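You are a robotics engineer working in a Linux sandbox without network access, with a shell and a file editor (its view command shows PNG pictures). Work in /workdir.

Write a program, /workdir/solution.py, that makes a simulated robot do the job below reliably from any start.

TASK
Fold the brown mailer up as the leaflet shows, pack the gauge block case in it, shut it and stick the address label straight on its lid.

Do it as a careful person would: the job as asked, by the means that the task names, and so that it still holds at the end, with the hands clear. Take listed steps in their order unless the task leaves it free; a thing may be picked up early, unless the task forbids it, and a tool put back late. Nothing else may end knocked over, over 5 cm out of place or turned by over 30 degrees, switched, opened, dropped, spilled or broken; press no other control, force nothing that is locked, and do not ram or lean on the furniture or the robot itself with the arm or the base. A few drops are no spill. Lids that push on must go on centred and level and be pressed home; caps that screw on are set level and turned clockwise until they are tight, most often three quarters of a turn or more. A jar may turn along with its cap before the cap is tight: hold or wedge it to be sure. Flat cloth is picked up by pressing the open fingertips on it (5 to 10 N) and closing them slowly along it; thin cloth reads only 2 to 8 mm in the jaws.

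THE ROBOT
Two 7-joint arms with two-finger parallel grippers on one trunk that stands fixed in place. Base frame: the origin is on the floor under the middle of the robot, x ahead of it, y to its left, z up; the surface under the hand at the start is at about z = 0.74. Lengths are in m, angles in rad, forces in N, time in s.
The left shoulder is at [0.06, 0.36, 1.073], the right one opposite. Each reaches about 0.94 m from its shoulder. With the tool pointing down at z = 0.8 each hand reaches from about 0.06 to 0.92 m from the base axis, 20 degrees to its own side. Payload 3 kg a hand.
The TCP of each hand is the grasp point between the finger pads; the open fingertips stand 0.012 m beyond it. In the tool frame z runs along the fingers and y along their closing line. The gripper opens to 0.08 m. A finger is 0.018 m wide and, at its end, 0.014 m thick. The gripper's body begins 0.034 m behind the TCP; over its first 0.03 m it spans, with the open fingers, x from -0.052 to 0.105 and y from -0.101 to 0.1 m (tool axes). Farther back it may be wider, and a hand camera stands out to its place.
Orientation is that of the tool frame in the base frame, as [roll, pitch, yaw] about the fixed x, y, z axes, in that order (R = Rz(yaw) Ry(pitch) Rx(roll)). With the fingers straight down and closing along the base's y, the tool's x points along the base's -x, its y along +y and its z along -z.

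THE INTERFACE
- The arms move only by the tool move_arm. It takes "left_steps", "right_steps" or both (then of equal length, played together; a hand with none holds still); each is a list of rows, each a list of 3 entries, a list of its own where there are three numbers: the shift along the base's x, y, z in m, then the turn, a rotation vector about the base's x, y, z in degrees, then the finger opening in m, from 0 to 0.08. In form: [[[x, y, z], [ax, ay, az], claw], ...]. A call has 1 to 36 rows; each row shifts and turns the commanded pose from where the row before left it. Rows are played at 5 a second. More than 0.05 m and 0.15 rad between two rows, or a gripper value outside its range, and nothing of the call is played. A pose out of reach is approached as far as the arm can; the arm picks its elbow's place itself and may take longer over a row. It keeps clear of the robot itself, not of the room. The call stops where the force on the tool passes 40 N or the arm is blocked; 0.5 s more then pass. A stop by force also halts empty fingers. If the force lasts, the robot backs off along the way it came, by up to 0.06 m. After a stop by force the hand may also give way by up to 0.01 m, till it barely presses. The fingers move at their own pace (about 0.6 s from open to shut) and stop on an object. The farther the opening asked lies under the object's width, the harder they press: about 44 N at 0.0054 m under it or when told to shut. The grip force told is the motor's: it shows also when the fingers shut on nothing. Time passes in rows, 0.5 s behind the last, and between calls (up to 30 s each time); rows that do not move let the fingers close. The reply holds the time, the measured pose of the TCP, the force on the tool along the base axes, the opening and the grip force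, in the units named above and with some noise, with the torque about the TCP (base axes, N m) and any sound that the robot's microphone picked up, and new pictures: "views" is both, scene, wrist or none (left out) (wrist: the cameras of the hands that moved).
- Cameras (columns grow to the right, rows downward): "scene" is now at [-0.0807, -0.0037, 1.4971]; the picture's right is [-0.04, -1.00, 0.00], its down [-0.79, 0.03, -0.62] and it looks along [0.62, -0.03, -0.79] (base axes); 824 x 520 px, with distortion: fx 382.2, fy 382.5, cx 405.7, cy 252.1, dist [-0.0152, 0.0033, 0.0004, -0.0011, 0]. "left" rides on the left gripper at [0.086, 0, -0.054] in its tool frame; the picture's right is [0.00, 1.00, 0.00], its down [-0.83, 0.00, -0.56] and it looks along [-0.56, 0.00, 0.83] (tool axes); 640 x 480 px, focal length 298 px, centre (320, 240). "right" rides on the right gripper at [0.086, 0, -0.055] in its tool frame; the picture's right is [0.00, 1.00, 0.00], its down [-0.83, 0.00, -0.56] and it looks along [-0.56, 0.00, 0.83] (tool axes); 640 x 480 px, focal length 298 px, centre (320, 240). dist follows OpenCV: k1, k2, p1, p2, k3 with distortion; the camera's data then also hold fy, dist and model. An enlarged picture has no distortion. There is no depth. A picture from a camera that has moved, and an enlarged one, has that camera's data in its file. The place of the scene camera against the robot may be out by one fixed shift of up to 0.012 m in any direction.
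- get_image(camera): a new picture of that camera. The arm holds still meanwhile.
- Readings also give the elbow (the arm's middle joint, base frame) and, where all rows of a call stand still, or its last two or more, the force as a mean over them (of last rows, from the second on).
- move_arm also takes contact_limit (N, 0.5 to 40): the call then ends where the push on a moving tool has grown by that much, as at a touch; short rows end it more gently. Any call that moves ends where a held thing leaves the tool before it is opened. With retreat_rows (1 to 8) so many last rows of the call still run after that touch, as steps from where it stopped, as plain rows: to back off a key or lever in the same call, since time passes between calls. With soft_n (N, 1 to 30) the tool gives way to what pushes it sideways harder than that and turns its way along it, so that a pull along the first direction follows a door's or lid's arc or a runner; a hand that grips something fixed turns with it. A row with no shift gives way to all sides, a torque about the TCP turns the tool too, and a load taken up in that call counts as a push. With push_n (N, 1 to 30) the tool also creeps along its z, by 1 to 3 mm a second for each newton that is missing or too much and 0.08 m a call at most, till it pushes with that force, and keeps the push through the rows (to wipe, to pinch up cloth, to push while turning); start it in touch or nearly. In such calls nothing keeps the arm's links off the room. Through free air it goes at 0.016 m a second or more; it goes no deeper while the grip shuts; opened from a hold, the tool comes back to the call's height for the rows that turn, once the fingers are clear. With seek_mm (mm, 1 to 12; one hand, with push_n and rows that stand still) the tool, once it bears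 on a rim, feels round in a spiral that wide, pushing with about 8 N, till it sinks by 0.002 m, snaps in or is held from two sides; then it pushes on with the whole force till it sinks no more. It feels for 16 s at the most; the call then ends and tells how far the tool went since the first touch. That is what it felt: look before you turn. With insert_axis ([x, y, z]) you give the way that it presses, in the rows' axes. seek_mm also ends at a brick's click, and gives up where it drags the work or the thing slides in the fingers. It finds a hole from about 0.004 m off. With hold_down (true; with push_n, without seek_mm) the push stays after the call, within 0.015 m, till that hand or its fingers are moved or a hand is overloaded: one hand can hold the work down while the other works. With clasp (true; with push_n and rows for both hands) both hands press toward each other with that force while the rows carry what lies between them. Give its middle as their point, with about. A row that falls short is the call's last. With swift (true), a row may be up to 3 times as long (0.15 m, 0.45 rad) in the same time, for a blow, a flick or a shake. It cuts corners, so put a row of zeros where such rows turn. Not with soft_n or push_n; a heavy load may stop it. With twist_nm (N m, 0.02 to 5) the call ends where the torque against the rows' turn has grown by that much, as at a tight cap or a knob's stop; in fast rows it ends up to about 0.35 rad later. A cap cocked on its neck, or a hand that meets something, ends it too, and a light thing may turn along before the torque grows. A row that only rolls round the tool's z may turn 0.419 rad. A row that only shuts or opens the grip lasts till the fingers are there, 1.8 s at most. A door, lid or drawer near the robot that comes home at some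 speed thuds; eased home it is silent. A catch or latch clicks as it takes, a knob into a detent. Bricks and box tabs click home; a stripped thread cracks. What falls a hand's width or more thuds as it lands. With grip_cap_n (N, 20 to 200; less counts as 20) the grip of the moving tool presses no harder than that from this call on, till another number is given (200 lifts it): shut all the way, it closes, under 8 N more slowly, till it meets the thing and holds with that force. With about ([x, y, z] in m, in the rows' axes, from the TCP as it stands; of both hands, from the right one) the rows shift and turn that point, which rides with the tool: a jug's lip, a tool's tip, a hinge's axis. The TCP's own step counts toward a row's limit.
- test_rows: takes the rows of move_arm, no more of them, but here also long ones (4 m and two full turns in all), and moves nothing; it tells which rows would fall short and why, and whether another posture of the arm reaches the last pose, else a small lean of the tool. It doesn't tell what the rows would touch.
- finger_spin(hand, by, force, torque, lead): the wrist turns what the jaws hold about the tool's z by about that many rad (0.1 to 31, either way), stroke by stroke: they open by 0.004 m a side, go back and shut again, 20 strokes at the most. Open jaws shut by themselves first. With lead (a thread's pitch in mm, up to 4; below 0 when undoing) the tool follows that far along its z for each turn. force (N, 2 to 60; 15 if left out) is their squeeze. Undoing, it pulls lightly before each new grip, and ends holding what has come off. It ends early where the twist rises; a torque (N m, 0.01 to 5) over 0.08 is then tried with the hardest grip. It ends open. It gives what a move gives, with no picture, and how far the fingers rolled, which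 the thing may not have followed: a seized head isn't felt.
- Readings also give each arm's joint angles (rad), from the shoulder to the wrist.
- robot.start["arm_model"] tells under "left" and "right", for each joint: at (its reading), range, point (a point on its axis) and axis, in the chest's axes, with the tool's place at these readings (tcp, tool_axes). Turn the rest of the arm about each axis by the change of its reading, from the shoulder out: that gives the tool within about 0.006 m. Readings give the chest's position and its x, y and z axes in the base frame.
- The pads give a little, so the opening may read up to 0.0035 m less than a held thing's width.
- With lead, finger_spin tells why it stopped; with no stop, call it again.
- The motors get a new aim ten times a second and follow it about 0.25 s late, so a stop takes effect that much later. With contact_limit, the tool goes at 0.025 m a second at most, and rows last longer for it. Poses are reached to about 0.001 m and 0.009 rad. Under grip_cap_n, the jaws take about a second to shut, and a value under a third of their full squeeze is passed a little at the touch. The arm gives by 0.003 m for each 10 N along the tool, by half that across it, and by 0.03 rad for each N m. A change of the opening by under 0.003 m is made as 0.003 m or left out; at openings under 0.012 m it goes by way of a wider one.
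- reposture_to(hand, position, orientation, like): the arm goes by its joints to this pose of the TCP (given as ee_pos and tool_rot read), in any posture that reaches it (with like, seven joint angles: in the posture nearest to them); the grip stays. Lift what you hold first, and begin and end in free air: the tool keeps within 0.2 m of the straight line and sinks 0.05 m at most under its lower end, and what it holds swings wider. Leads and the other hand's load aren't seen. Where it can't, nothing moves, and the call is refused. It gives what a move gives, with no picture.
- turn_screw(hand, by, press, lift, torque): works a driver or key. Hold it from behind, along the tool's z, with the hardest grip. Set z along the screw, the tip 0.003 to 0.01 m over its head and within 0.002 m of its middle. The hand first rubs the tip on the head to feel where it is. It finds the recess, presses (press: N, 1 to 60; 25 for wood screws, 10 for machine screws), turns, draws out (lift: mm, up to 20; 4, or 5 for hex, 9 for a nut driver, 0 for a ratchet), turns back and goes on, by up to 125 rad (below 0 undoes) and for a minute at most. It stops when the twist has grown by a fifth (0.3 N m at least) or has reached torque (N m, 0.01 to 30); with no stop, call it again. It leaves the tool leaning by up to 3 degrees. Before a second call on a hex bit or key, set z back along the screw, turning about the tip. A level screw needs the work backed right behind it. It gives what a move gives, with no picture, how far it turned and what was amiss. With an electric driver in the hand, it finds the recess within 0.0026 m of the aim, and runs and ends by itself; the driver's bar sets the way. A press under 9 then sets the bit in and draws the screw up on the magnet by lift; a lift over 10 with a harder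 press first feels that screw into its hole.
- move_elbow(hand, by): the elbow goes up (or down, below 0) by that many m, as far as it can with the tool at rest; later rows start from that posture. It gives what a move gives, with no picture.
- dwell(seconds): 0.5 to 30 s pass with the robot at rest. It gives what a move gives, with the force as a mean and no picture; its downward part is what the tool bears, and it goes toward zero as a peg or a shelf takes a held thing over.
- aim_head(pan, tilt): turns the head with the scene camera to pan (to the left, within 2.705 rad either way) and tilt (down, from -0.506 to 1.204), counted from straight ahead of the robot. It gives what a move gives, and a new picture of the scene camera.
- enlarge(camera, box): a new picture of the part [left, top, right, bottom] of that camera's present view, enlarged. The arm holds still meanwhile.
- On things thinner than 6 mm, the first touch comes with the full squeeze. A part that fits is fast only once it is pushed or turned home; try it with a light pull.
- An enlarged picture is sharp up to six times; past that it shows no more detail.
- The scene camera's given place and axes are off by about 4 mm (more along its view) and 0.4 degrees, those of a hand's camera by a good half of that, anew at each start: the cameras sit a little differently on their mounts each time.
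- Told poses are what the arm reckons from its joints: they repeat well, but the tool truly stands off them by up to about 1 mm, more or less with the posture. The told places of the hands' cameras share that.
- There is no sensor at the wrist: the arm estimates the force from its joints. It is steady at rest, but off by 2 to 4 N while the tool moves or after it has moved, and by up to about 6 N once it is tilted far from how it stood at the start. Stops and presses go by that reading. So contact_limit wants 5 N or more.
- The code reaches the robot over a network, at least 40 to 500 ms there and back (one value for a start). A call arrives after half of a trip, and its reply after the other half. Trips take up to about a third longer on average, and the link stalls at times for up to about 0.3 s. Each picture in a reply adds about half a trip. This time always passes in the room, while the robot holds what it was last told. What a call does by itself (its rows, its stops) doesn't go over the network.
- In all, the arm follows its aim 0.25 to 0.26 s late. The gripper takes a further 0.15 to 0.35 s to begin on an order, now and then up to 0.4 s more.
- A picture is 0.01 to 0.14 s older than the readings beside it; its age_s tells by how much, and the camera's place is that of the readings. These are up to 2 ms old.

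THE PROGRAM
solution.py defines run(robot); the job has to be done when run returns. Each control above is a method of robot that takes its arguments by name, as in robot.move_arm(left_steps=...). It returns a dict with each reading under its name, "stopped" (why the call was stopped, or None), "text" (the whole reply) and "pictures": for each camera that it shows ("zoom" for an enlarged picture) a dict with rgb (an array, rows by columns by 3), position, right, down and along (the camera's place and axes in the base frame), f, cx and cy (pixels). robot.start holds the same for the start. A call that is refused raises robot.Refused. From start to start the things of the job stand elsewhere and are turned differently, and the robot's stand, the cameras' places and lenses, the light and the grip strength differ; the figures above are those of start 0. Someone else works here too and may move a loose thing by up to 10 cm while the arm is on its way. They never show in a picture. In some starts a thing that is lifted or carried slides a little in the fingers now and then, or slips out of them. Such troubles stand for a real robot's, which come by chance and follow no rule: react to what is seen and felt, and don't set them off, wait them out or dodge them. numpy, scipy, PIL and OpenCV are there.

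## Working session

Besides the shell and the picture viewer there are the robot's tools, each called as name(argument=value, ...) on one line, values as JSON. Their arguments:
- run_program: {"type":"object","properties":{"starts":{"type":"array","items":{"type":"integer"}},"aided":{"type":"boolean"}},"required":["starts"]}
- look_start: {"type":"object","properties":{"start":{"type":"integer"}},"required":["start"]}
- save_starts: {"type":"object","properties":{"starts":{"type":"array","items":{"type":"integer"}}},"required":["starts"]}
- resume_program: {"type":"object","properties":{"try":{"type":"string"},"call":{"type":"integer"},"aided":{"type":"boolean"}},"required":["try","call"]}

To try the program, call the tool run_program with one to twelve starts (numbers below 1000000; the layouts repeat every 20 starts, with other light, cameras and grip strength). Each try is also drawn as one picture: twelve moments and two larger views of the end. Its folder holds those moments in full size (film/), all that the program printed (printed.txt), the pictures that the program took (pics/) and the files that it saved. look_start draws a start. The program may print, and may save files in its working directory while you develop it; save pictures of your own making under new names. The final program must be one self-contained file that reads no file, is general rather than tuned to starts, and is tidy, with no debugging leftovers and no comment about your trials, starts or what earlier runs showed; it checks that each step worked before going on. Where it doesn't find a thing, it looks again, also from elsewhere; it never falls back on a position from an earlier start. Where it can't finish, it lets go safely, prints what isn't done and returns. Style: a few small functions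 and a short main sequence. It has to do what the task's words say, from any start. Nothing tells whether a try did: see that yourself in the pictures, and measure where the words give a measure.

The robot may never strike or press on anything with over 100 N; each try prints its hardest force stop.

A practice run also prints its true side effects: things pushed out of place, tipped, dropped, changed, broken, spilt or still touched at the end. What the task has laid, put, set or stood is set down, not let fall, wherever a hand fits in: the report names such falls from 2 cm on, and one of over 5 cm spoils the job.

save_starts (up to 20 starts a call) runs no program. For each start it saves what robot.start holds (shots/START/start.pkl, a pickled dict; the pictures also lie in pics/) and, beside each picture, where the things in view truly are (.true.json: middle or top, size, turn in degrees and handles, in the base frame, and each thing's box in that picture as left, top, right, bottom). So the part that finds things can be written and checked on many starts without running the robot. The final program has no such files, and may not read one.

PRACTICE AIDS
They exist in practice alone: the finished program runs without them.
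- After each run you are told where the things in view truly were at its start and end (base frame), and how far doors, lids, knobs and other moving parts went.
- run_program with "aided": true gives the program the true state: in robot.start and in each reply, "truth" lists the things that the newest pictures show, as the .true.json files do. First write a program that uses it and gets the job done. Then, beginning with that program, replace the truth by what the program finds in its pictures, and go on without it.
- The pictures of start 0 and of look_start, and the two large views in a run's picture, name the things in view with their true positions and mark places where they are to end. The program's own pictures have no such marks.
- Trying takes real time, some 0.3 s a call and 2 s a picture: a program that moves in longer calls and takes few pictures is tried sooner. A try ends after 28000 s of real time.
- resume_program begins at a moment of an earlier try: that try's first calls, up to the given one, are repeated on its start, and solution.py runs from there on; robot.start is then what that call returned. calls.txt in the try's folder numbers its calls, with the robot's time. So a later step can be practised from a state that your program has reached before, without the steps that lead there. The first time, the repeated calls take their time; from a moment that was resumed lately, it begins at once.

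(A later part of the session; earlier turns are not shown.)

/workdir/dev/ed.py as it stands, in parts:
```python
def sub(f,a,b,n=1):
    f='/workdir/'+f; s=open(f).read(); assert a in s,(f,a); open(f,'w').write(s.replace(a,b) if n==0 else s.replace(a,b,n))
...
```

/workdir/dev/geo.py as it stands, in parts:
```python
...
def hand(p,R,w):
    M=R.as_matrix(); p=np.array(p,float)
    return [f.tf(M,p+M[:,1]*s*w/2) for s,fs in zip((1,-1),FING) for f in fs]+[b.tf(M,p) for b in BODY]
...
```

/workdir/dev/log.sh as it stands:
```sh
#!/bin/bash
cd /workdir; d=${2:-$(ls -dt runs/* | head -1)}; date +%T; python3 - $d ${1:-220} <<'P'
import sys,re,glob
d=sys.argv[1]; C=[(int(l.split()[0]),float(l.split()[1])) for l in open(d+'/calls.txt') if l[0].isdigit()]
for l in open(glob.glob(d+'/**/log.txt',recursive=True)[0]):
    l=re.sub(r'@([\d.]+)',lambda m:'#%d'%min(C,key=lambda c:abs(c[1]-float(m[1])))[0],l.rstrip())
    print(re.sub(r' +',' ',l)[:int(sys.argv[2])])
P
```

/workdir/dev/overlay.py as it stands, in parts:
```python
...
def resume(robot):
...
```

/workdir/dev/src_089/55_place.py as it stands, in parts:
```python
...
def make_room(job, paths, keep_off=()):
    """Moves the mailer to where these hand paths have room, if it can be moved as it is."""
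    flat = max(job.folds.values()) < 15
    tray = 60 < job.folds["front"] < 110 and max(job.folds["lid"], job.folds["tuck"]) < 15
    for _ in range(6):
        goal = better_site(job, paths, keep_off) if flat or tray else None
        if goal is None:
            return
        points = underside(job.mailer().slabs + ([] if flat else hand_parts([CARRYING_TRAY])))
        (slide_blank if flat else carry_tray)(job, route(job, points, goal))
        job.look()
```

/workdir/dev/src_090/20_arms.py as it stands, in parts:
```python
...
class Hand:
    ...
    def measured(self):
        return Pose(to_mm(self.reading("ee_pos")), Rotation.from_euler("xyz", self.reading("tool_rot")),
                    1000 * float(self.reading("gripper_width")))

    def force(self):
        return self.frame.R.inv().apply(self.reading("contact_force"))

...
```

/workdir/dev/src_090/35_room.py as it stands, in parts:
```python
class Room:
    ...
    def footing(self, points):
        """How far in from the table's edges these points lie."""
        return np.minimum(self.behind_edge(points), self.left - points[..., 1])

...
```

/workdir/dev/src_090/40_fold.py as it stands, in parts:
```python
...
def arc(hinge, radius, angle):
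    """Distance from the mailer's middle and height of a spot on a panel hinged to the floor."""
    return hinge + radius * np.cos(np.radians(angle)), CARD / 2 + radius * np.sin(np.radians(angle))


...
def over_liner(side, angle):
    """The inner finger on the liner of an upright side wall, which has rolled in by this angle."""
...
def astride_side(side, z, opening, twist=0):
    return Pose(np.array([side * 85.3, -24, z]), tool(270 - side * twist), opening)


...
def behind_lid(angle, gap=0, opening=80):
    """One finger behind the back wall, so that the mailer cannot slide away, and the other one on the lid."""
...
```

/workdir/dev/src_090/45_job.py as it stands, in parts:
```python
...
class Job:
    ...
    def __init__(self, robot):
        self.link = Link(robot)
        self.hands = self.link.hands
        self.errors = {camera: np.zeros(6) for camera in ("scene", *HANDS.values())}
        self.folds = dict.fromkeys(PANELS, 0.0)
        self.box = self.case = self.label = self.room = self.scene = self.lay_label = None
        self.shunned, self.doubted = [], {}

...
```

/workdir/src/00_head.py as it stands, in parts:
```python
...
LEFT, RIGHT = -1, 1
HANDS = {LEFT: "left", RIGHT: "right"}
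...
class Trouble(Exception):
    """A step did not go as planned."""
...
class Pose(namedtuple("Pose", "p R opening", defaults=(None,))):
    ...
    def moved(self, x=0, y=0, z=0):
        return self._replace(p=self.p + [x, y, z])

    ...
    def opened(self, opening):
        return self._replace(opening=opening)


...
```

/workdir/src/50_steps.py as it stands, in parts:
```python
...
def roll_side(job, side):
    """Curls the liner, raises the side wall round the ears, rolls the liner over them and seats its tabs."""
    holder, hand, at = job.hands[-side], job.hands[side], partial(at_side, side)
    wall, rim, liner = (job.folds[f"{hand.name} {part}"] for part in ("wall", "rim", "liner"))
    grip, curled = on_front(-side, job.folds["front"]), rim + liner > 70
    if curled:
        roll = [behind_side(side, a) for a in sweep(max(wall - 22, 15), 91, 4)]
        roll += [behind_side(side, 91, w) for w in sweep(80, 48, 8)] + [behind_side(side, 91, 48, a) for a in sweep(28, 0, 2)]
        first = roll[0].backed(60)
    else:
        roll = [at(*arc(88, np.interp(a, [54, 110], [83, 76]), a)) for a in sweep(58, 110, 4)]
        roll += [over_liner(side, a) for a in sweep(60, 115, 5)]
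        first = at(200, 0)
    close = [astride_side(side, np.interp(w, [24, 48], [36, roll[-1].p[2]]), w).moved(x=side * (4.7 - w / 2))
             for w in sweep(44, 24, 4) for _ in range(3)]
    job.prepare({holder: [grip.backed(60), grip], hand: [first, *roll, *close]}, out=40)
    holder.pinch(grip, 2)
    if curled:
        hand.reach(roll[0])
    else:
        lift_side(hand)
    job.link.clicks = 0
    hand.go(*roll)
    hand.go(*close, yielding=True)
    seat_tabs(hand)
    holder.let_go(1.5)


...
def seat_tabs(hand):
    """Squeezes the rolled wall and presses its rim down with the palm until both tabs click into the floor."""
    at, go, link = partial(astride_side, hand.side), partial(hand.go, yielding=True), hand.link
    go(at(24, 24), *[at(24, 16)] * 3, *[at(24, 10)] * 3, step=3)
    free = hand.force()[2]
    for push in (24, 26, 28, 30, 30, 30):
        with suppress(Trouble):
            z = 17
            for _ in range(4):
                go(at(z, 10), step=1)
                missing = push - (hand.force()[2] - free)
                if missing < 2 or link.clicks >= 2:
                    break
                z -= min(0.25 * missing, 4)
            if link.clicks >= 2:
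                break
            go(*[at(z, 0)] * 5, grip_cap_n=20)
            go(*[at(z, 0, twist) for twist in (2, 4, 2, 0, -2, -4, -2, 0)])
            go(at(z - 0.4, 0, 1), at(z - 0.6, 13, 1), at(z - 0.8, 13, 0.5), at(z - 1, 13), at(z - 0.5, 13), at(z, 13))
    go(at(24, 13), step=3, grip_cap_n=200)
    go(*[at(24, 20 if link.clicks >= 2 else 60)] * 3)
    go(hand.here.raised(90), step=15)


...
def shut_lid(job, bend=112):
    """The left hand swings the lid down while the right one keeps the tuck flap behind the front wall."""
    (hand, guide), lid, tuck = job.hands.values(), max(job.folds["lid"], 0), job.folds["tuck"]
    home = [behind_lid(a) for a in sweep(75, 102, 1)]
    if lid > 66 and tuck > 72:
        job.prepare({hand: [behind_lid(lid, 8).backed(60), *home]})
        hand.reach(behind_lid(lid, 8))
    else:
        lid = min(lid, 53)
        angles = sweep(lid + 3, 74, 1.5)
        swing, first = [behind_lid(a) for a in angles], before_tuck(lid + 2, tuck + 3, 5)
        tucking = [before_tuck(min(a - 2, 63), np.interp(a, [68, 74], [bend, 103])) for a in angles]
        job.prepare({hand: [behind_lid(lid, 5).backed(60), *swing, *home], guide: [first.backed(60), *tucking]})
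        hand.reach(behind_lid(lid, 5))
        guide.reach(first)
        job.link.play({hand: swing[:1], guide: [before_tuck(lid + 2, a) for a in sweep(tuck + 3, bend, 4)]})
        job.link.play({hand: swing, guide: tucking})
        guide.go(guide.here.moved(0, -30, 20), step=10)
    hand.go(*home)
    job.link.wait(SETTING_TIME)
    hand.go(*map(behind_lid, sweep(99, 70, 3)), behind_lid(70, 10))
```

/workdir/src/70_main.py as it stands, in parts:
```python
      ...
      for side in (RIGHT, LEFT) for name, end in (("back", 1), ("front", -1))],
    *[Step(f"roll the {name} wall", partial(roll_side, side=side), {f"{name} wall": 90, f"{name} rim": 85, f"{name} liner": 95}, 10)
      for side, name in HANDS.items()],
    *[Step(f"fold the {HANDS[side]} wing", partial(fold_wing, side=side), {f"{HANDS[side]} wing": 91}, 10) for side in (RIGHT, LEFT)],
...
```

```bash
cd /workdir && python3 - <<'E'
import sys; sys.path.insert(0,'dev')
from ed import *
f='src/50_steps.py'
sub(f,'''    go(at(24, 24), *[at(24, 16)] * 3, *[at(24, 10)] * 3, step=3)
    free = hand.force()[2]
''','''    go(*[at(z, w) for z, w in ((37, 19), (39, 14), (41, 10), (41, 14), (24, 14), (24, 10)) for _ in range(3)], step=3)
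    free = np.clip(hand.force()[2], -3, 3)
''')
sub(f,'''    """Squeezes the rolled wall and presses its rim down with the palm until both tabs click into the floor."""''','''    """Squeezes the rolled wall, easing its tabs up off the floor, and presses its rim with the palm until both click home."""''')
sub(f,'''    seat_tabs(hand)
''','''    seat_tabs(hand)
    job.clicked[side] += job.link.clicks
''')
sub('src/45_job.py','self.shunned, self.doubted = [], {}','self.shunned, self.doubted, self.clicked = [], {}, dict.fromkeys(HANDS, 0)')
sub('src/70_main.py','''f"{name} liner": 95}, 10)
      for side''','''f"{name} liner": 95}, 10,
           lambda job, side=side: job.clicked[side] >= 2) for side''')
sub(f,'''    home = [behind_lid(a) for a in sweep(75, 102, 1)]
''','''    home = [behind_lid(a) for a in sweep(75, 102, 1)]
    if job.room.footing(job.box.origin) < 35:
        raise Trouble("the mailer stands too near the table's edge")
''')
E
dev/mk.sh 91:111 645 <<'E'
def run(robot):
    job=resume(robot); side=RIGHT; hand=job.hands[side]; holder=job.hands[-side]; at=partial(at_side,side)
    DEV['verbose']=False; DEV['show']=['right wall','right rim','right liner']
    roll = [at(*arc(88, np.interp(a, [54, 110], [83, 76]), a)) for a in sweep(58, 110, 4)]
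    roll += [over_liner(side, a) for a in sweep(60, 115, 5)]
    close = [astride_side(side, np.interp(w, [24, 48], [36, roll[-1].p[2]]), w).moved(x=side * (4.7 - w / 2))
             for w in sweep(44, 24, 4) for _ in range(3)]
    hand.aim=hand.aim.opened(48)
    hand.go(*roll); DEV['verbose']=True
    hand.go(*close,yielding=True)
    _go=hand.go
    def go(*p,**k):
        for i in range(0,len(p),3): _go(*p[i:i+3],**k)
    hand.go=go
    seat_tabs(hand)
E
```

```text
(no output)
```

resume_program(try="091_start111", call=645, aided=true)

```text
start 111: the program ran to its end; ended at 1326 s after 21 calls; force stops 0; side effects: mailer front is still touched; picture: runs/093_start111/film.png
truly, at the start (base frame, m): brown mailer middle [0.491, -0.011, 0.741], turned 74.0 degrees; gauge block case middle [0.521, -0.216, 0.752], turned 39.0 degrees; brown mailer inside top [0.487, -0.01, 0.743], turned 74.0 degrees; address label middle [0.581, 0.273, 0.815], turned -62.0 degrees; large round plug gauge middle [0.592, -0.357, 0.786], turned -90.0 degrees; triangle plug gauge middle [0.536, -0.357, 0.786], turned -90.0 degrees; label feeder middle [0.619, 0.294, 0.777], turned -62.0 degrees; brown mailer left front ear middle [0.533, -0.136, 0.741], turned to -0.0 degrees (shut 90.0, open 0.0); small round plug gauge middle [0.48, -0.357, 0.786], turned -90.0 degrees; gauge holder middle [0.508, -0.357, 0.748], turned -90.0 degrees; brown mailer front wall middle [0.564, -0.033, 0.741], turned to 0.0 degrees (shut 90.0, open 0.0); brown mailer left inner wall middle [0.443, -0.172, 0.741], turned to 0.0 degrees (shut 90.0, open 0.0); brown mailer left wall top middle [0.451, -0.146, 0.741], turned to 0.0 degrees (shut 90.0, open 0.0); square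 plug gauge middle [0.424, -0.357, 0.786], turned -90.0 degrees; brown mailer right inner wall middle [0.538, 0.15, 0.741], turned to 0.0 degrees (shut 90.0, open 0.0); brown mailer left outer wall middle [0.459, -0.12, 0.741], turned to -0.0 degrees (shut 90.0, open 0.0)
truly, at the end (base frame, m): brown mailer middle [0.442, 0.011, 0.742], turned -87.0 degrees; gauge block case middle [0.521, -0.216, 0.752], turned 39.0 degrees; brown mailer inside top [0.446, 0.011, 0.743], turned -87.0 degrees; brown mailer right wall top middle [0.447, -0.075, 0.791], turned to 87.0 degrees (shut 90.0, open 0.0); brown mailer front wall middle [0.39, 0.008, 0.766], turned to 90.3 degrees (shut 90.0, open 0.0); brown mailer left inner wall middle [0.438, 0.092, 0.768], turned to 102.7 degrees (shut 90.0, open 0.0); brown mailer left wall top middle [0.437, 0.096, 0.791], turned to 76.2 degrees (shut 90.0, open 0.0); brown mailer left outer wall middle [0.437, 0.099, 0.766], turned to 89.6 degrees (shut 90.0, open 0.0); brown mailer right front ear middle [0.417, -0.076, 0.765], turned to 89.4 degrees (shut 90.0, open 0.0); brown mailer right inner wall middle [0.446, -0.071, 0.767], turned to 92.1 degrees (shut 90.0, open 0.0); brown mailer right outer wall middle [0.447, -0.078, 0.766], turned to 89.4 degrees (shut 90.0, open 0.0); brown mailer right lid wing middle [0.5, -0.081, 0.843], turned to 0.4 degrees (shut 90.0, open 0.0); brown mailer lid middle [0.495, 0.013, 0.841], turned to 0.1 degrees (shut 90.0, open 0.0); brown mailer back wall middle [0.495, 0.013, 0.766], turned to 89.4 degrees (shut 90.0, open 0.0); brown mailer left lid wing middle [0.49, 0.108, 0.843], turned to 0.0 degrees (shut 90.0, open 0.0); brown mailer tuck flap middle [0.496, 0.013, 0.913], turned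 to 0.8 degrees (shut 90.0, open 0.0)
truly, parts that move: brown mailer left front ear turns from 90 (shut) to 0 (open) degrees: -0 at the start, -0 to -0 on the way, -0 at the end; brown mailer front wall turns from 90 (shut) to 0 (open) degrees: 0 at the start, 0 to 90.3 on the way, 90.3 at the end; brown mailer left inner wall turns from 90 (shut) to 0 (open) degrees: 0 at the start, 0 to 102.7 on the way, 102.7 at the end; brown mailer left wall top turns from 90 (shut) to 0 (open) degrees: 0 at the start, 0 to 76.3 on the way, 76.2 at the end; brown mailer right inner wall turns from 90 (shut) to 0 (open) degrees: 0 at the start, 0 to 97.1 on the way, 92.1 at the end; brown mailer left outer wall turns from 90 (shut) to 0 (open) degrees: -0 at the start, -0 to 89.6 on the way, 89.6 at the end; brown mailer right wall top turns from 90 (shut) to 0 (open) degrees: 47.1 at the start, 47.1 to 98.8 on the way, 87 at the end; brown mailer right outer wall turns from 90 (shut) to 0 (open) degrees: 24.7 at the start, 24.7 to 90.5 on the way, 89.4 at the end
```

```bash
cd /workdir && dev/log.sh 170 runs/093_start111 | sed 's/ROW=/W/; s/RWT=/T/; s/RIW=/I/; s/RFE=/fe/; s/RBE=/be/'
```

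```text
03:22:41
 #648 r [ 77.8 -23.8 36.2] f [-3.3 -0.2 4.6] w 24.50 W90 T99 I53 [442. 10. -87.]
 #649 r [ 82.6 -24.8 36.5] f [-11.3 -0.4 1.8] w 20.60 W89 T98 I61 [441. 7. -87.]
 #650 r [ 82.8 -25.2 38.4] f [-11.5 -0.7 2. ] w 18.90 W89 T96 I63 [441. 7. -87.]
 #651 r [ 83.4 -24.5 40.8] f [-8.8 -0.5 0.6] w 16.40 W89 T87 I76 [441. 7. -87.]
 #652 r [ 82.6 -24.7 39.9] f [-3.5 1. 0.4] w 16.10 W89 T84 I82 [441. 8. -87.]
 #653 r [ 82.7 -23.9 31.7] f [-7.5 -2.4 20.2] w 17.50 W89 T84 I82 [441. 8. -87.]
 #654 r [ 83.2 -23.8 31.4] f [-5.9 -1.8 21.4] w 15.70 W89 T78 I90 [441. 8. -87.]
 #655 r [ 82.7 -23.7 28.5] f [-4.1 -2.4 29.6] w 16.40 W89 T78 I90 [441. 8. -87.]
 #656 r [ 82.6 -23.7 28.2] f [-4.2 -2.1 29.1] w 16.10 W89 T78 I91 [441. 8. -87.]
 #657 r [ 82.6 -23.7 28.2] f [-4.3 -2. 29. ] w 16.10 W89 T78 I91 [441. 8. -87.]
#658 >> heard: click, click
 #658 r [ 85.2 -23.6 23. ] f [ 1.1 -0.6 18.1] w 9.50 W90 T83 I97 [441. 9. -88.]
 #659 r [ 85. -23.5 22.7] f [-1.5 0.2 17.7] w 9.80 W90 T84 I97 [441. 9. -87.]
 #660 r [ 85. -23.4 22.5] f [-1.4 1.7 18.1] w 9.50 W90 T84 I97 [441. 9. -87.]
 #661 r [ 85.1 -24.2 18.1] f [-0.7 -0.3 8.7] w 13.30 W90 T86 I93 [441. 10. -87.]
 #662 r [ 85.2 -24. 18.1] f [-0.6 0.5 6.9] w 13.30 W90 T86 I93 [441. 10. -87.]
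 #663 r [ 84.9 -24. 18.1] f [-1.6 0.8 6.4] w 10.90 W90 T87 I94 [441. 10. -87.]
 #664 r [ 85.4 -23.9 23.6] f [-1.3 0.5 2.3] w 13.60 W89 T87 I92 [442. 10. -87.]
 #665 r [ 85.4 -23.9 23.6] f [-0.7 0.3 2. ] w 19.90 W89 T87 I92 [442. 11. -87.]
 #666 r [ 85.5 -24.3 89.6] f [-0.9 0.4 1.5] w 19.90 W89 T87 I92 [442. 10. -87.]
```

```bash
cd /workdir && python3 - <<'E'
import sys; sys.path.insert(0,'dev')
from ed import *
f='src/50_steps.py'
sub(f,'''    go(*[at(z, w) for z, w in ((37, 19), (39, 14), (41, 10), (41, 14), (24, 14), (24, 10)) for _ in range(3)], step=3)
''','''    for _ in range(6):
        go(*[at(35, 10)] * 4)
        squeezed = hand.measured().opening
        go(*[at(35, squeezed + 4)] * 3)
        if squeezed < 12:
            break
    go(at(24, squeezed + 4), *[at(24, 10)] * 3, step=3)
''')
sub(f,'''    """Squeezes the rolled wall, easing its tabs up off the floor, and presses its rim with the palm until both click home."""''','''    """Squeezes the rolled wall until its liner stands upright, and presses its rim with the palm until both tabs click home."""''')
E
dev/mk.sh 91:111 645 <<'E'
def run(robot):
    job=resume(robot); side=RIGHT; hand=job.hands[side]; holder=job.hands[-side]; at=partial(at_side,side)
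    DEV['verbose']=False; DEV['show']=['right wall','right rim','right liner']
    roll = [at(*arc(88, np.interp(a, [54, 110], [83, 76]), a)) for a in sweep(58, 110, 4)]
    roll += [over_liner(side, a) for a in sweep(60, 115, 5)]
    close = [astride_side(side, np.interp(w, [24, 48], [36, roll[-1].p[2]]), w).moved(x=side * (4.7 - w / 2))
             for w in sweep(44, 24, 4) for _ in range(3)]
    hand.aim=hand.aim.opened(48)
    hand.go(*roll); DEV['verbose']=True
    hand.go(*close,yielding=True)
    seat_tabs(hand)
E
```

```text
(no output)
```

resume_program(try="091_start111", call=645, aided=true)

```text
start 111: the program ran to its end; ended at 1338 s after 27 calls; force stops 0; side effects: mailer front is still touched; picture: runs/094_start111/film.png
truly, at the start (base frame, m): brown mailer middle [0.491, -0.011, 0.741], turned 74.0 degrees; gauge block case middle [0.521, -0.216, 0.752], turned 39.0 degrees; brown mailer inside top [0.487, -0.01, 0.743], turned 74.0 degrees; address label middle [0.581, 0.273, 0.815], turned -62.0 degrees; large round plug gauge middle [0.592, -0.357, 0.786], turned -90.0 degrees; triangle plug gauge middle [0.536, -0.357, 0.786], turned -90.0 degrees; label feeder middle [0.619, 0.294, 0.777], turned -62.0 degrees; brown mailer left front ear middle [0.533, -0.136, 0.741], turned to -0.0 degrees (shut 90.0, open 0.0); small round plug gauge middle [0.48, -0.357, 0.786], turned -90.0 degrees; gauge holder middle [0.508, -0.357, 0.748], turned -90.0 degrees; brown mailer front wall middle [0.564, -0.033, 0.741], turned to 0.0 degrees (shut 90.0, open 0.0); brown mailer left inner wall middle [0.443, -0.172, 0.741], turned to 0.0 degrees (shut 90.0, open 0.0); brown mailer left wall top middle [0.451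, -0.146, 0.741], turned to 0.0 degrees (shut 90.0, open 0.0); square plug gauge middle [0.424, -0.357, 0.786], turned -90.0 degrees; brown mailer right inner wall middle [0.538, 0.15, 0.741], turned to 0.0 degrees (shut 90.0, open 0.0); brown mailer left outer wall middle [0.459, -0.12, 0.741], turned to -0.0 degrees (shut 90.0, open 0.0)
truly, at the end (base frame, m): brown mailer middle [0.442, 0.011, 0.742], turned -87.0 degrees; gauge block case middle [0.521, -0.216, 0.752], turned 39.0 degrees; brown mailer inside top [0.446, 0.011, 0.743], turned -87.0 degrees; brown mailer right wall top middle [0.447, -0.074, 0.791], turned to 88.3 degrees (shut 90.0, open 0.0); brown mailer front wall middle [0.39, 0.008, 0.766], turned to 90.2 degrees (shut 90.0, open 0.0); brown mailer left inner wall middle [0.438, 0.092, 0.768], turned to 102.7 degrees (shut 90.0, open 0.0); brown mailer left wall top middle [0.437, 0.096, 0.791], turned to 76.2 degrees (shut 90.0, open 0.0); brown mailer left outer wall middle [0.437, 0.099, 0.766], turned to 89.6 degrees (shut 90.0, open 0.0); brown mailer right front ear middle [0.417, -0.076, 0.765], turned to 89.4 degrees (shut 90.0, open 0.0); brown mailer right inner wall middle [0.446, -0.071, 0.767], turned to 90.9 degrees (shut 90.0, open 0.0); brown mailer right outer wall middle [0.447, -0.078, 0.766], turned to 89.4 degrees (shut 90.0, open 0.0); brown mailer right lid wing middle [0.5, -0.081, 0.843], turned to 0.4 degrees (shut 90.0, open 0.0); brown mailer lid middle [0.495, 0.014, 0.841], turned to 0.1 degrees (shut 90.0, open 0.0); brown mailer back wall middle [0.495, 0.014, 0.766], turned to 89.4 degrees (shut 90.0, open 0.0); brown mailer left lid wing middle [0.49, 0.108, 0.843], turned to 0.0 degrees (shut 90.0,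 open 0.0); brown mailer tuck flap middle [0.496, 0.013, 0.913], turned to 0.8 degrees (shut 90.0, open 0.0)
truly, parts that move: brown mailer left front ear turns from 90 (shut) to 0 (open) degrees: -0 at the start, -0 to -0 on the way, -0 at the end; brown mailer front wall turns from 90 (shut) to 0 (open) degrees: 0 at the start, 0 to 90.3 on the way, 90.2 at the end; brown mailer left inner wall turns from 90 (shut) to 0 (open) degrees: 0 at the start, 0 to 102.7 on the way, 102.7 at the end; brown mailer left wall top turns from 90 (shut) to 0 (open) degrees: 0 at the start, 0 to 76.3 on the way, 76.2 at the end; brown mailer right inner wall turns from 90 (shut) to 0 (open) degrees: 0 at the start, 0 to 104.4 on the way, 90.9 at the end; brown mailer left outer wall turns from 90 (shut) to 0 (open) degrees: -0 at the start, -0 to 89.6 on the way, 89.6 at the end; brown mailer right wall top turns from 90 (shut) to 0 (open) degrees: 47.1 at the start, 47.1 to 99 on the way, 88.3 at the end; brown mailer right outer wall turns from 90 (shut) to 0 (open) degrees: 24.7 at the start, 24.7 to 90.1 on the way, 89.4 at the end
```

```bash
cd /workdir && dev/log.sh 170 runs/094_start111 | sed 's/ROW=/W/; s/RWT=/T/; s/RIW=/I/; s/RFE=/fe/; s/RBE=/be/'
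```

```text
03:26:16
 #648 r [ 77.8 -24.2 36.6] f [-3.5 1.3 5. ] w 24.10 W90 T99 I53 [442. 10. -87.]
 #649 r [ 82.3 -24.7 36.1] f [-11.3 -1.5 4.1] w 18.20 W89 T92 I69 [441. 8. -87.]
 #650 r [ 81.2 -25.1 36.2] f [-4.6 0.1 2.8] w 22.40 W88 T88 I71 [441. 10. -87.]
 #651 r [ 81.9 -25.3 36. ] f [-3.1 1. 2.5] w 15.40 W89 T82 I84 [441. 10. -87.]
 #652 r [ 81.4 -25.3 36.2] f [-4.6 0.6 2.8] w 19.90 W88 T82 I80 [441. 10. -87.]
 #653 r [ 81.9 -25.1 36.2] f [-1.4 1.4 2.7] w 14.30 W89 T79 I90 [441. 10. -87.]
 #654 r [ 81.4 -25.2 36.2] f [-5.1 0.9 2.1] w 18.90 W88 T78 I85 [442. 10. -87.]
 #655 r [ 81.9 -25.1 36.1] f [-2.4 1.2 2.5] w 13.60 W89 T76 I94 [442. 11. -87.]
 #656 r [ 81.5 -25.2 36.1] f [-4.7 0.7 2.5] w 18.20 W88 T76 I89 [442. 10. -87.]
 #657 r [ 82.1 -25. 36.1] f [-2.2 1.2 3. ] w 13.60 W89 T76 I95 [442. 11. -87.]
 #658 r [ 81.8 -25.1 36.2] f [-4.4 0.8 3.2] w 17.80 W89 T75 I91 [442. 11. -87.]
 #659 r [ 81.8 -25.1 36.4] f [-1.4 0.9 3.4] w 13.60 W89 T76 I93 [442. 11. -87.]
 #660 r [ 81.4 -25.2 35.6] f [-4.5 0.2 3.8] w 18.20 W88 T77 I88 [442. 11. -87.]
 #661 r [ 83.2 -23.7 28.4] f [-7.1 0.5 14. ] w 12.90 W89 T72 I102 [442. 10. -87.]
 #662 r [ 83.1 -23.5 24.1] f [-6.5 1.1 20.3] w 13.30 W89 T72 I102 [442. 10. -87.]
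 #663 r [ 82.8 -23.5 22.5] f [-6. 0.9 20.8] w 13.30 W89 T72 I102 [442. 10. -87.]
 #664 r [ 82.9 -23.3 20.1] f [-6.1 0.9 18.6] w 12.90 W89 T71 I104 [442. 10. -87.]
 #665 r [ 82.8 -23.2 19.6] f [-5.3 0.5 22.1] w 12.60 W90 T71 I104 [442. 10. -87.]
#666 >> heard: click, click
 #666 r [ 84.7 -23.4 18.7] f [-0. 1.5 23.3] w 9.50 W90 T82 I98 [442. 10. -87.]
 #667 r [ 84.4 -23.1 18.3] f [-2.8 0.8 22.8] w 9.50 W90 T84 I97 [442. 10. -87.]
 #668 r [ 83.7 -23.1 17.6] f [-1.3 0.6 22.6] w 13.30 W90 T90 I90 [442. 10. -87.]
 #669 r [ 84.7 -23.6 17.7] f [-4. 0.6 5.2] w 10.50 W90 T90 I90 [442. 10. -87.]
 #670 r [ 86. -23.8 23.2] f [-2.5 0.9 1.3] w 13.60 W90 T89 I91 [442. 10. -87.]
 #671 r [ 86.1 -23.9 23.2] f [-1.5 0.9 1.8] w 19.90 W89 T88 I91 [442. 11. -87.]
 #672 r [ 85.6 -23.4 89.6] f [-2.1 0.8 0.8] w 19.90 W89 T88 I91 [442. 11. -87.]
```

```bash
cd /workdir; wc -l src/*.py; cat src/00_head.py src/10_model.py
```

```text
  124 src/00_head.py
  106 src/10_model.py
  205 src/20_arms.py
  126 src/30_eyes.py
   91 src/32_fit.py
   80 src/35_room.py
  128 src/40_fold.py
  181 src/45_job.py
  208 src/50_steps.py
  164 src/55_place.py
  278 src/60_pack.py
   77 src/70_main.py
 1768 total
"""Folds the brown mailer, packs the gauge block case in it, shuts it and labels it.

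Lengths are in mm, heights count from the table top and angles are in degrees. Hand paths are
given in the frame of the thing worked on. The mailer's frame sits in the middle of its floor,
with x to its right (side +1) and y toward its lid.
"""
import re
from collections import namedtuple
from contextlib import suppress
from functools import partial
from itertools import islice, product

import cv2
import numpy as np
from scipy import ndimage
from scipy.optimize import least_squares
from scipy.spatial.transform import Rotation

TABLE_TOP = np.array([0, 0, 0.74])
LEFT, RIGHT = -1, 1
HANDS = {LEFT: "left", RIGHT: "right"}
UP = np.array([0.0, 0.0, 1.0])
FINGERTIP, FINGER_WIDTH, FINGER_THICKNESS = 12, 18, 13.8
HOVER = 260


class Trouble(Exception):
    """A step did not go as planned."""


class OutOfReach(Trouble):
    """An arm cannot take a pose."""


# ---------------------------------------------------------------- geometry

def to_mm(position):
    return (np.array(position) - TABLE_TOP) * 1000


def turn(axis, angle):
    return Rotation.from_euler(axis, angle, degrees=True)


def heading(angle):
    return np.array([np.cos(np.radians(angle)), np.sin(np.radians(angle)), 0 * angle])


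def sweep(start, stop, step):
    """Values from start to stop, both included, at most step apart."""
    return np.linspace(start, stop, int(np.ceil(abs(stop - start) / step)) + 1)


def grid(*axes):
    return np.stack(np.meshgrid(*axes, indexing="ij"), -1).reshape(-1, len(axes)).astype(float)


class Pose(namedtuple("Pose", "p R opening", defaults=(None,))):
    """A hand's TCP, orientation and opening (None leaves the opening as it is)."""

    def moved(self, x=0, y=0, z=0):
        return self._replace(p=self.p + [x, y, z])

    def backed(self, distance):
        return self._replace(p=self.p - self.R.apply([0, 0, distance]))

    def raised(self, height):
        return self.moved(z=max(0, height - self.p[2]))

    def opened(self, opening):
        return self._replace(opening=opening)


def between(start, end, step, swing):
    """Poses after start up to end, at most step mm and swing rad apart."""
    spin = (end.R * start.R.inv()).as_rotvec()
    count = max(np.linalg.norm(end.p - start.p) / step, np.linalg.norm(spin) / swing)
    return [Pose(start.p + share * (end.p - start.p), Rotation.from_rotvec(share * spin) * start.R, end.opening)
            for share in sweep(0, 1, 1 / max(count - 1e-3, 1))[1:]]


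class Frame:
    """Where a thing stands on the table; its place is (x, y, yaw)."""

    def __init__(self, x=0.0, y=0.0, yaw=0.0):
        self.place, self.origin, self.yaw, self.R = np.array([x, y, yaw], float), np.array([x, y, 0.0]), yaw, turn("z", yaw)

    def point(self, p):
        return np.asarray(p, float) @ self.R.as_matrix().T + self.origin

    def local(self, p):
        return (np.asarray(p, float) - self.origin) @ self.R.as_matrix()

    def pose(self, pose):
        return Pose(self.point(pose.p), self.R * pose.R, pose.opening)


def tool(camera, toward=0, lean=0):
    """Fingers down, the hand's camera out along one heading, the hand leaning toward another."""
    return Rotation.from_rotvec(np.radians(lean) * heading(toward + 90)) * turn("z", camera) * turn("x", 180)


def mirror(side, angle):
    """A heading given for the right side, as it is on this side."""
    return angle if side == RIGHT else 180 - angle


def tip_at(point, R, opening=0, offset=(0, 0)):
    """The pose with the fingertips' middle, or a spot offset from it in tool axes, at this point."""
    return Pose(np.array(point, float) - R.apply([*offset, FINGERTIP]), R, opening)


def standoff(normal, R, half=FINGER_THICKNESS / 2, depth=0):
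    """How far from a surface the middle of a fingertip is when its corner, or its side depth mm up, touches."""
    m = R.inv().apply(normal)
    return FINGER_WIDTH / 2 * abs(m[0]) + half * abs(m[1]) + max(0, depth * m[2])


def against(point, normal, R, opening=0, finger=0, depth=0):
    """The pose in which the fingertips (or finger -1 or 1 alone) lie against a surface at this point."""
    gap = standoff(normal, R, FINGER_THICKNESS / 2 if finger else FINGER_THICKNESS + opening / 2, depth)
    return tip_at(point + gap * normal, R, opening, (0, finger * (opening + FINGER_THICKNESS) / 2))


# ---------------------------------------------------------------- shapes

CARD = 2.8
Panel = namedtuple("Panel", "parent hinge axis outline")


def both_sides(half):
    return half + [(-x, y) for x, y in half[::-1]]


def both_ends(half):
    return half + [(x, -y) for x, y in half[::-1]]


def mailer_panels():
    """The blank's panels, each hinged on an earlier one; a fold of 0 is flat, 90 is square.

    The floor's own angle tells how far the mailer has rocked back onto its lid.
    """
    panels = {
        "floor": Panel(None, (0, 52.5), (-1, 0), both_sides([(87, -52.5), (87, 52.5)])),
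        "front": Panel("floor", (0, -52.5), (-1, 0), both_sides([(12, -101.6), (86, -101.6), (86, -52.5)])),
        "back": Panel("floor", (0, 52.5), (1, 0), both_sides([(86, 52.5), (86, 102.4)])),
        "lid": Panel("back", (0, 101.3), (1, 0), both_sides([(78, 101.3), (78, 204.7)])),
        "tuck": Panel("lid", (0, 203.3), (1, 0), both_sides(
            [(73, 203.3), (73, 226), (70.2, 236.6), (62.4, 244.6), (51.5, 247.4)])),
    }
    ear = [(85, 55.6), (130, 55.6), (134.3, 59.6), (134.3, 84), (109, 98.8), (85, 100.2)]
    for side, name in HANDS.items():
        for part, parent, hinge, outline in (
                ("back ear", "back", 85, ear),
                ("front ear", "front", 85, [(x, -y) for x, y in ear]),
                ("wall", "floor", 88, both_ends([(88, 54.3), (138.7, 54.3)])),
                ("rim", f"{name} wall", 137.3, both_ends([(137.3, 50.5), (144, 50.5)])),
                ("liner", f"{name} rim", 144, both_ends([(144, 50.3), (192.4, 47.2)])),
                ("wing", "lid", 77, [(77, 104.7), (84, 106), (91, 110), (98, 116), (105, 124.5), (111.5, 135),
                                     (118, 148), (118, 183.8), (77, 197.8)])):
            panels[f"{name} {part}"] = Panel(parent, (side * hinge, 0), (0, -side), [(side * x, y) for x, y in outline])
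    return panels


PANELS = mailer_panels()


def slab(outline, bottom, top):
    """Corners of a flat piece: [corner, face, xyz]."""
    return np.array([[(x, y, bottom), (x, y, top)] for x, y in outline], float)


def block(length, width, bottom, top):
    return slab(both_sides([(length / 2, -width / 2), (length / 2, width / 2)]), bottom, top)


def panel_poses(folds):
    """Each panel's turn and shift out of the flat blank, with the creases folded by these angles."""
    bends = Rotation.from_rotvec([np.radians(folds.get(name, 0)) * np.array([*panel.axis, 0]) for name, panel in PANELS.items()])
    poses = {}
    for (name, panel), bend in zip(PANELS.items(), bends.as_matrix()):
        hinge = np.array([*panel.hinge, CARD / 2])
        matrix, shift = poses.get(panel.parent, (np.eye(3), np.zeros(3)))
        poses[name] = matrix @ bend, matrix @ (hinge - bend @ hinge) + shift
    return poses


def mailer_shape(folds):
    return {name: slab(PANELS[name].outline, 0, CARD) @ matrix.T + shift for name, (matrix, shift) in panel_poses(folds).items()}


def blank_map():
    """For each square mm of the flat blank (counted from -256), its panel's number from 1 on."""
    chart = np.zeros((512, 512), np.uint8)
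    for number, panel in enumerate(PANELS.values(), 1):
        cv2.fillPoly(chart, [np.int32(np.round(panel.outline))[:, ::-1] + 256], number)
    return chart


def blank_edges():
    """Spots 5 mm apart along the blank's cut edges and rims, and the index of the panel of each."""
    spots = []
    for index, (name, panel) in enumerate(PANELS.items()):
        corners = np.array(panel.outline)
        hinges = [other for other in PANELS.values() if other.parent == name or other is panel]
        for start, end in zip(corners, np.roll(corners, -1, 0)):
            for spot in np.linspace(start, end, int(np.linalg.norm(end - start) / 5) + 1, endpoint=False):
                if min(abs((spot - other.hinge) @ other.axis[::-1]) for other in hinges) > 2:
                    spots.append((*spot, CARD / 2, index))
    return np.array(spots)[:, :3], np.int32(spots)[:, 3]


BLANK_MAP, (EDGE_SPOTS, EDGE_PANELS) = blank_map(), blank_edges()
CASE = block(135, 52, 0, 24)
LID_TOP, FEEDER_TOP = 52.6, 75
FEEDER = block(120, 118, 0, FEEDER_TOP) + [0, 43, 0]
LABEL = block(60, 80, FEEDER_TOP, FEEDER_TOP + 0.3)


def hand_hulls(opening):
    """Convex parts of a gripper with its camera and wrist, in the tool frame."""
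    reach = opening / 2
    fingers = [np.r_[grid([-9, 9], [s * reach, s * (reach + 14)], [12]),
                     grid([-10, 10], [s * (reach + 10), s * (reach + 26)], [-34])] for s in HANDS]
    body = np.r_[grid([-15, 15], [-92, 92], [-34]), grid([-24, 24], [-101, 101], [-48, -100])]
    camera = np.array([(x, y, z) for x, z in ((76, -62), (94, -49), (112, -73), (94, -86), (30, -100)) for y in (-20, 20)])
    return fingers + [body, camera, grid([-52, 30], [-18, 18], [-45, -90]), grid([-45, 45], [-45, 45], [-105, -260])]
```

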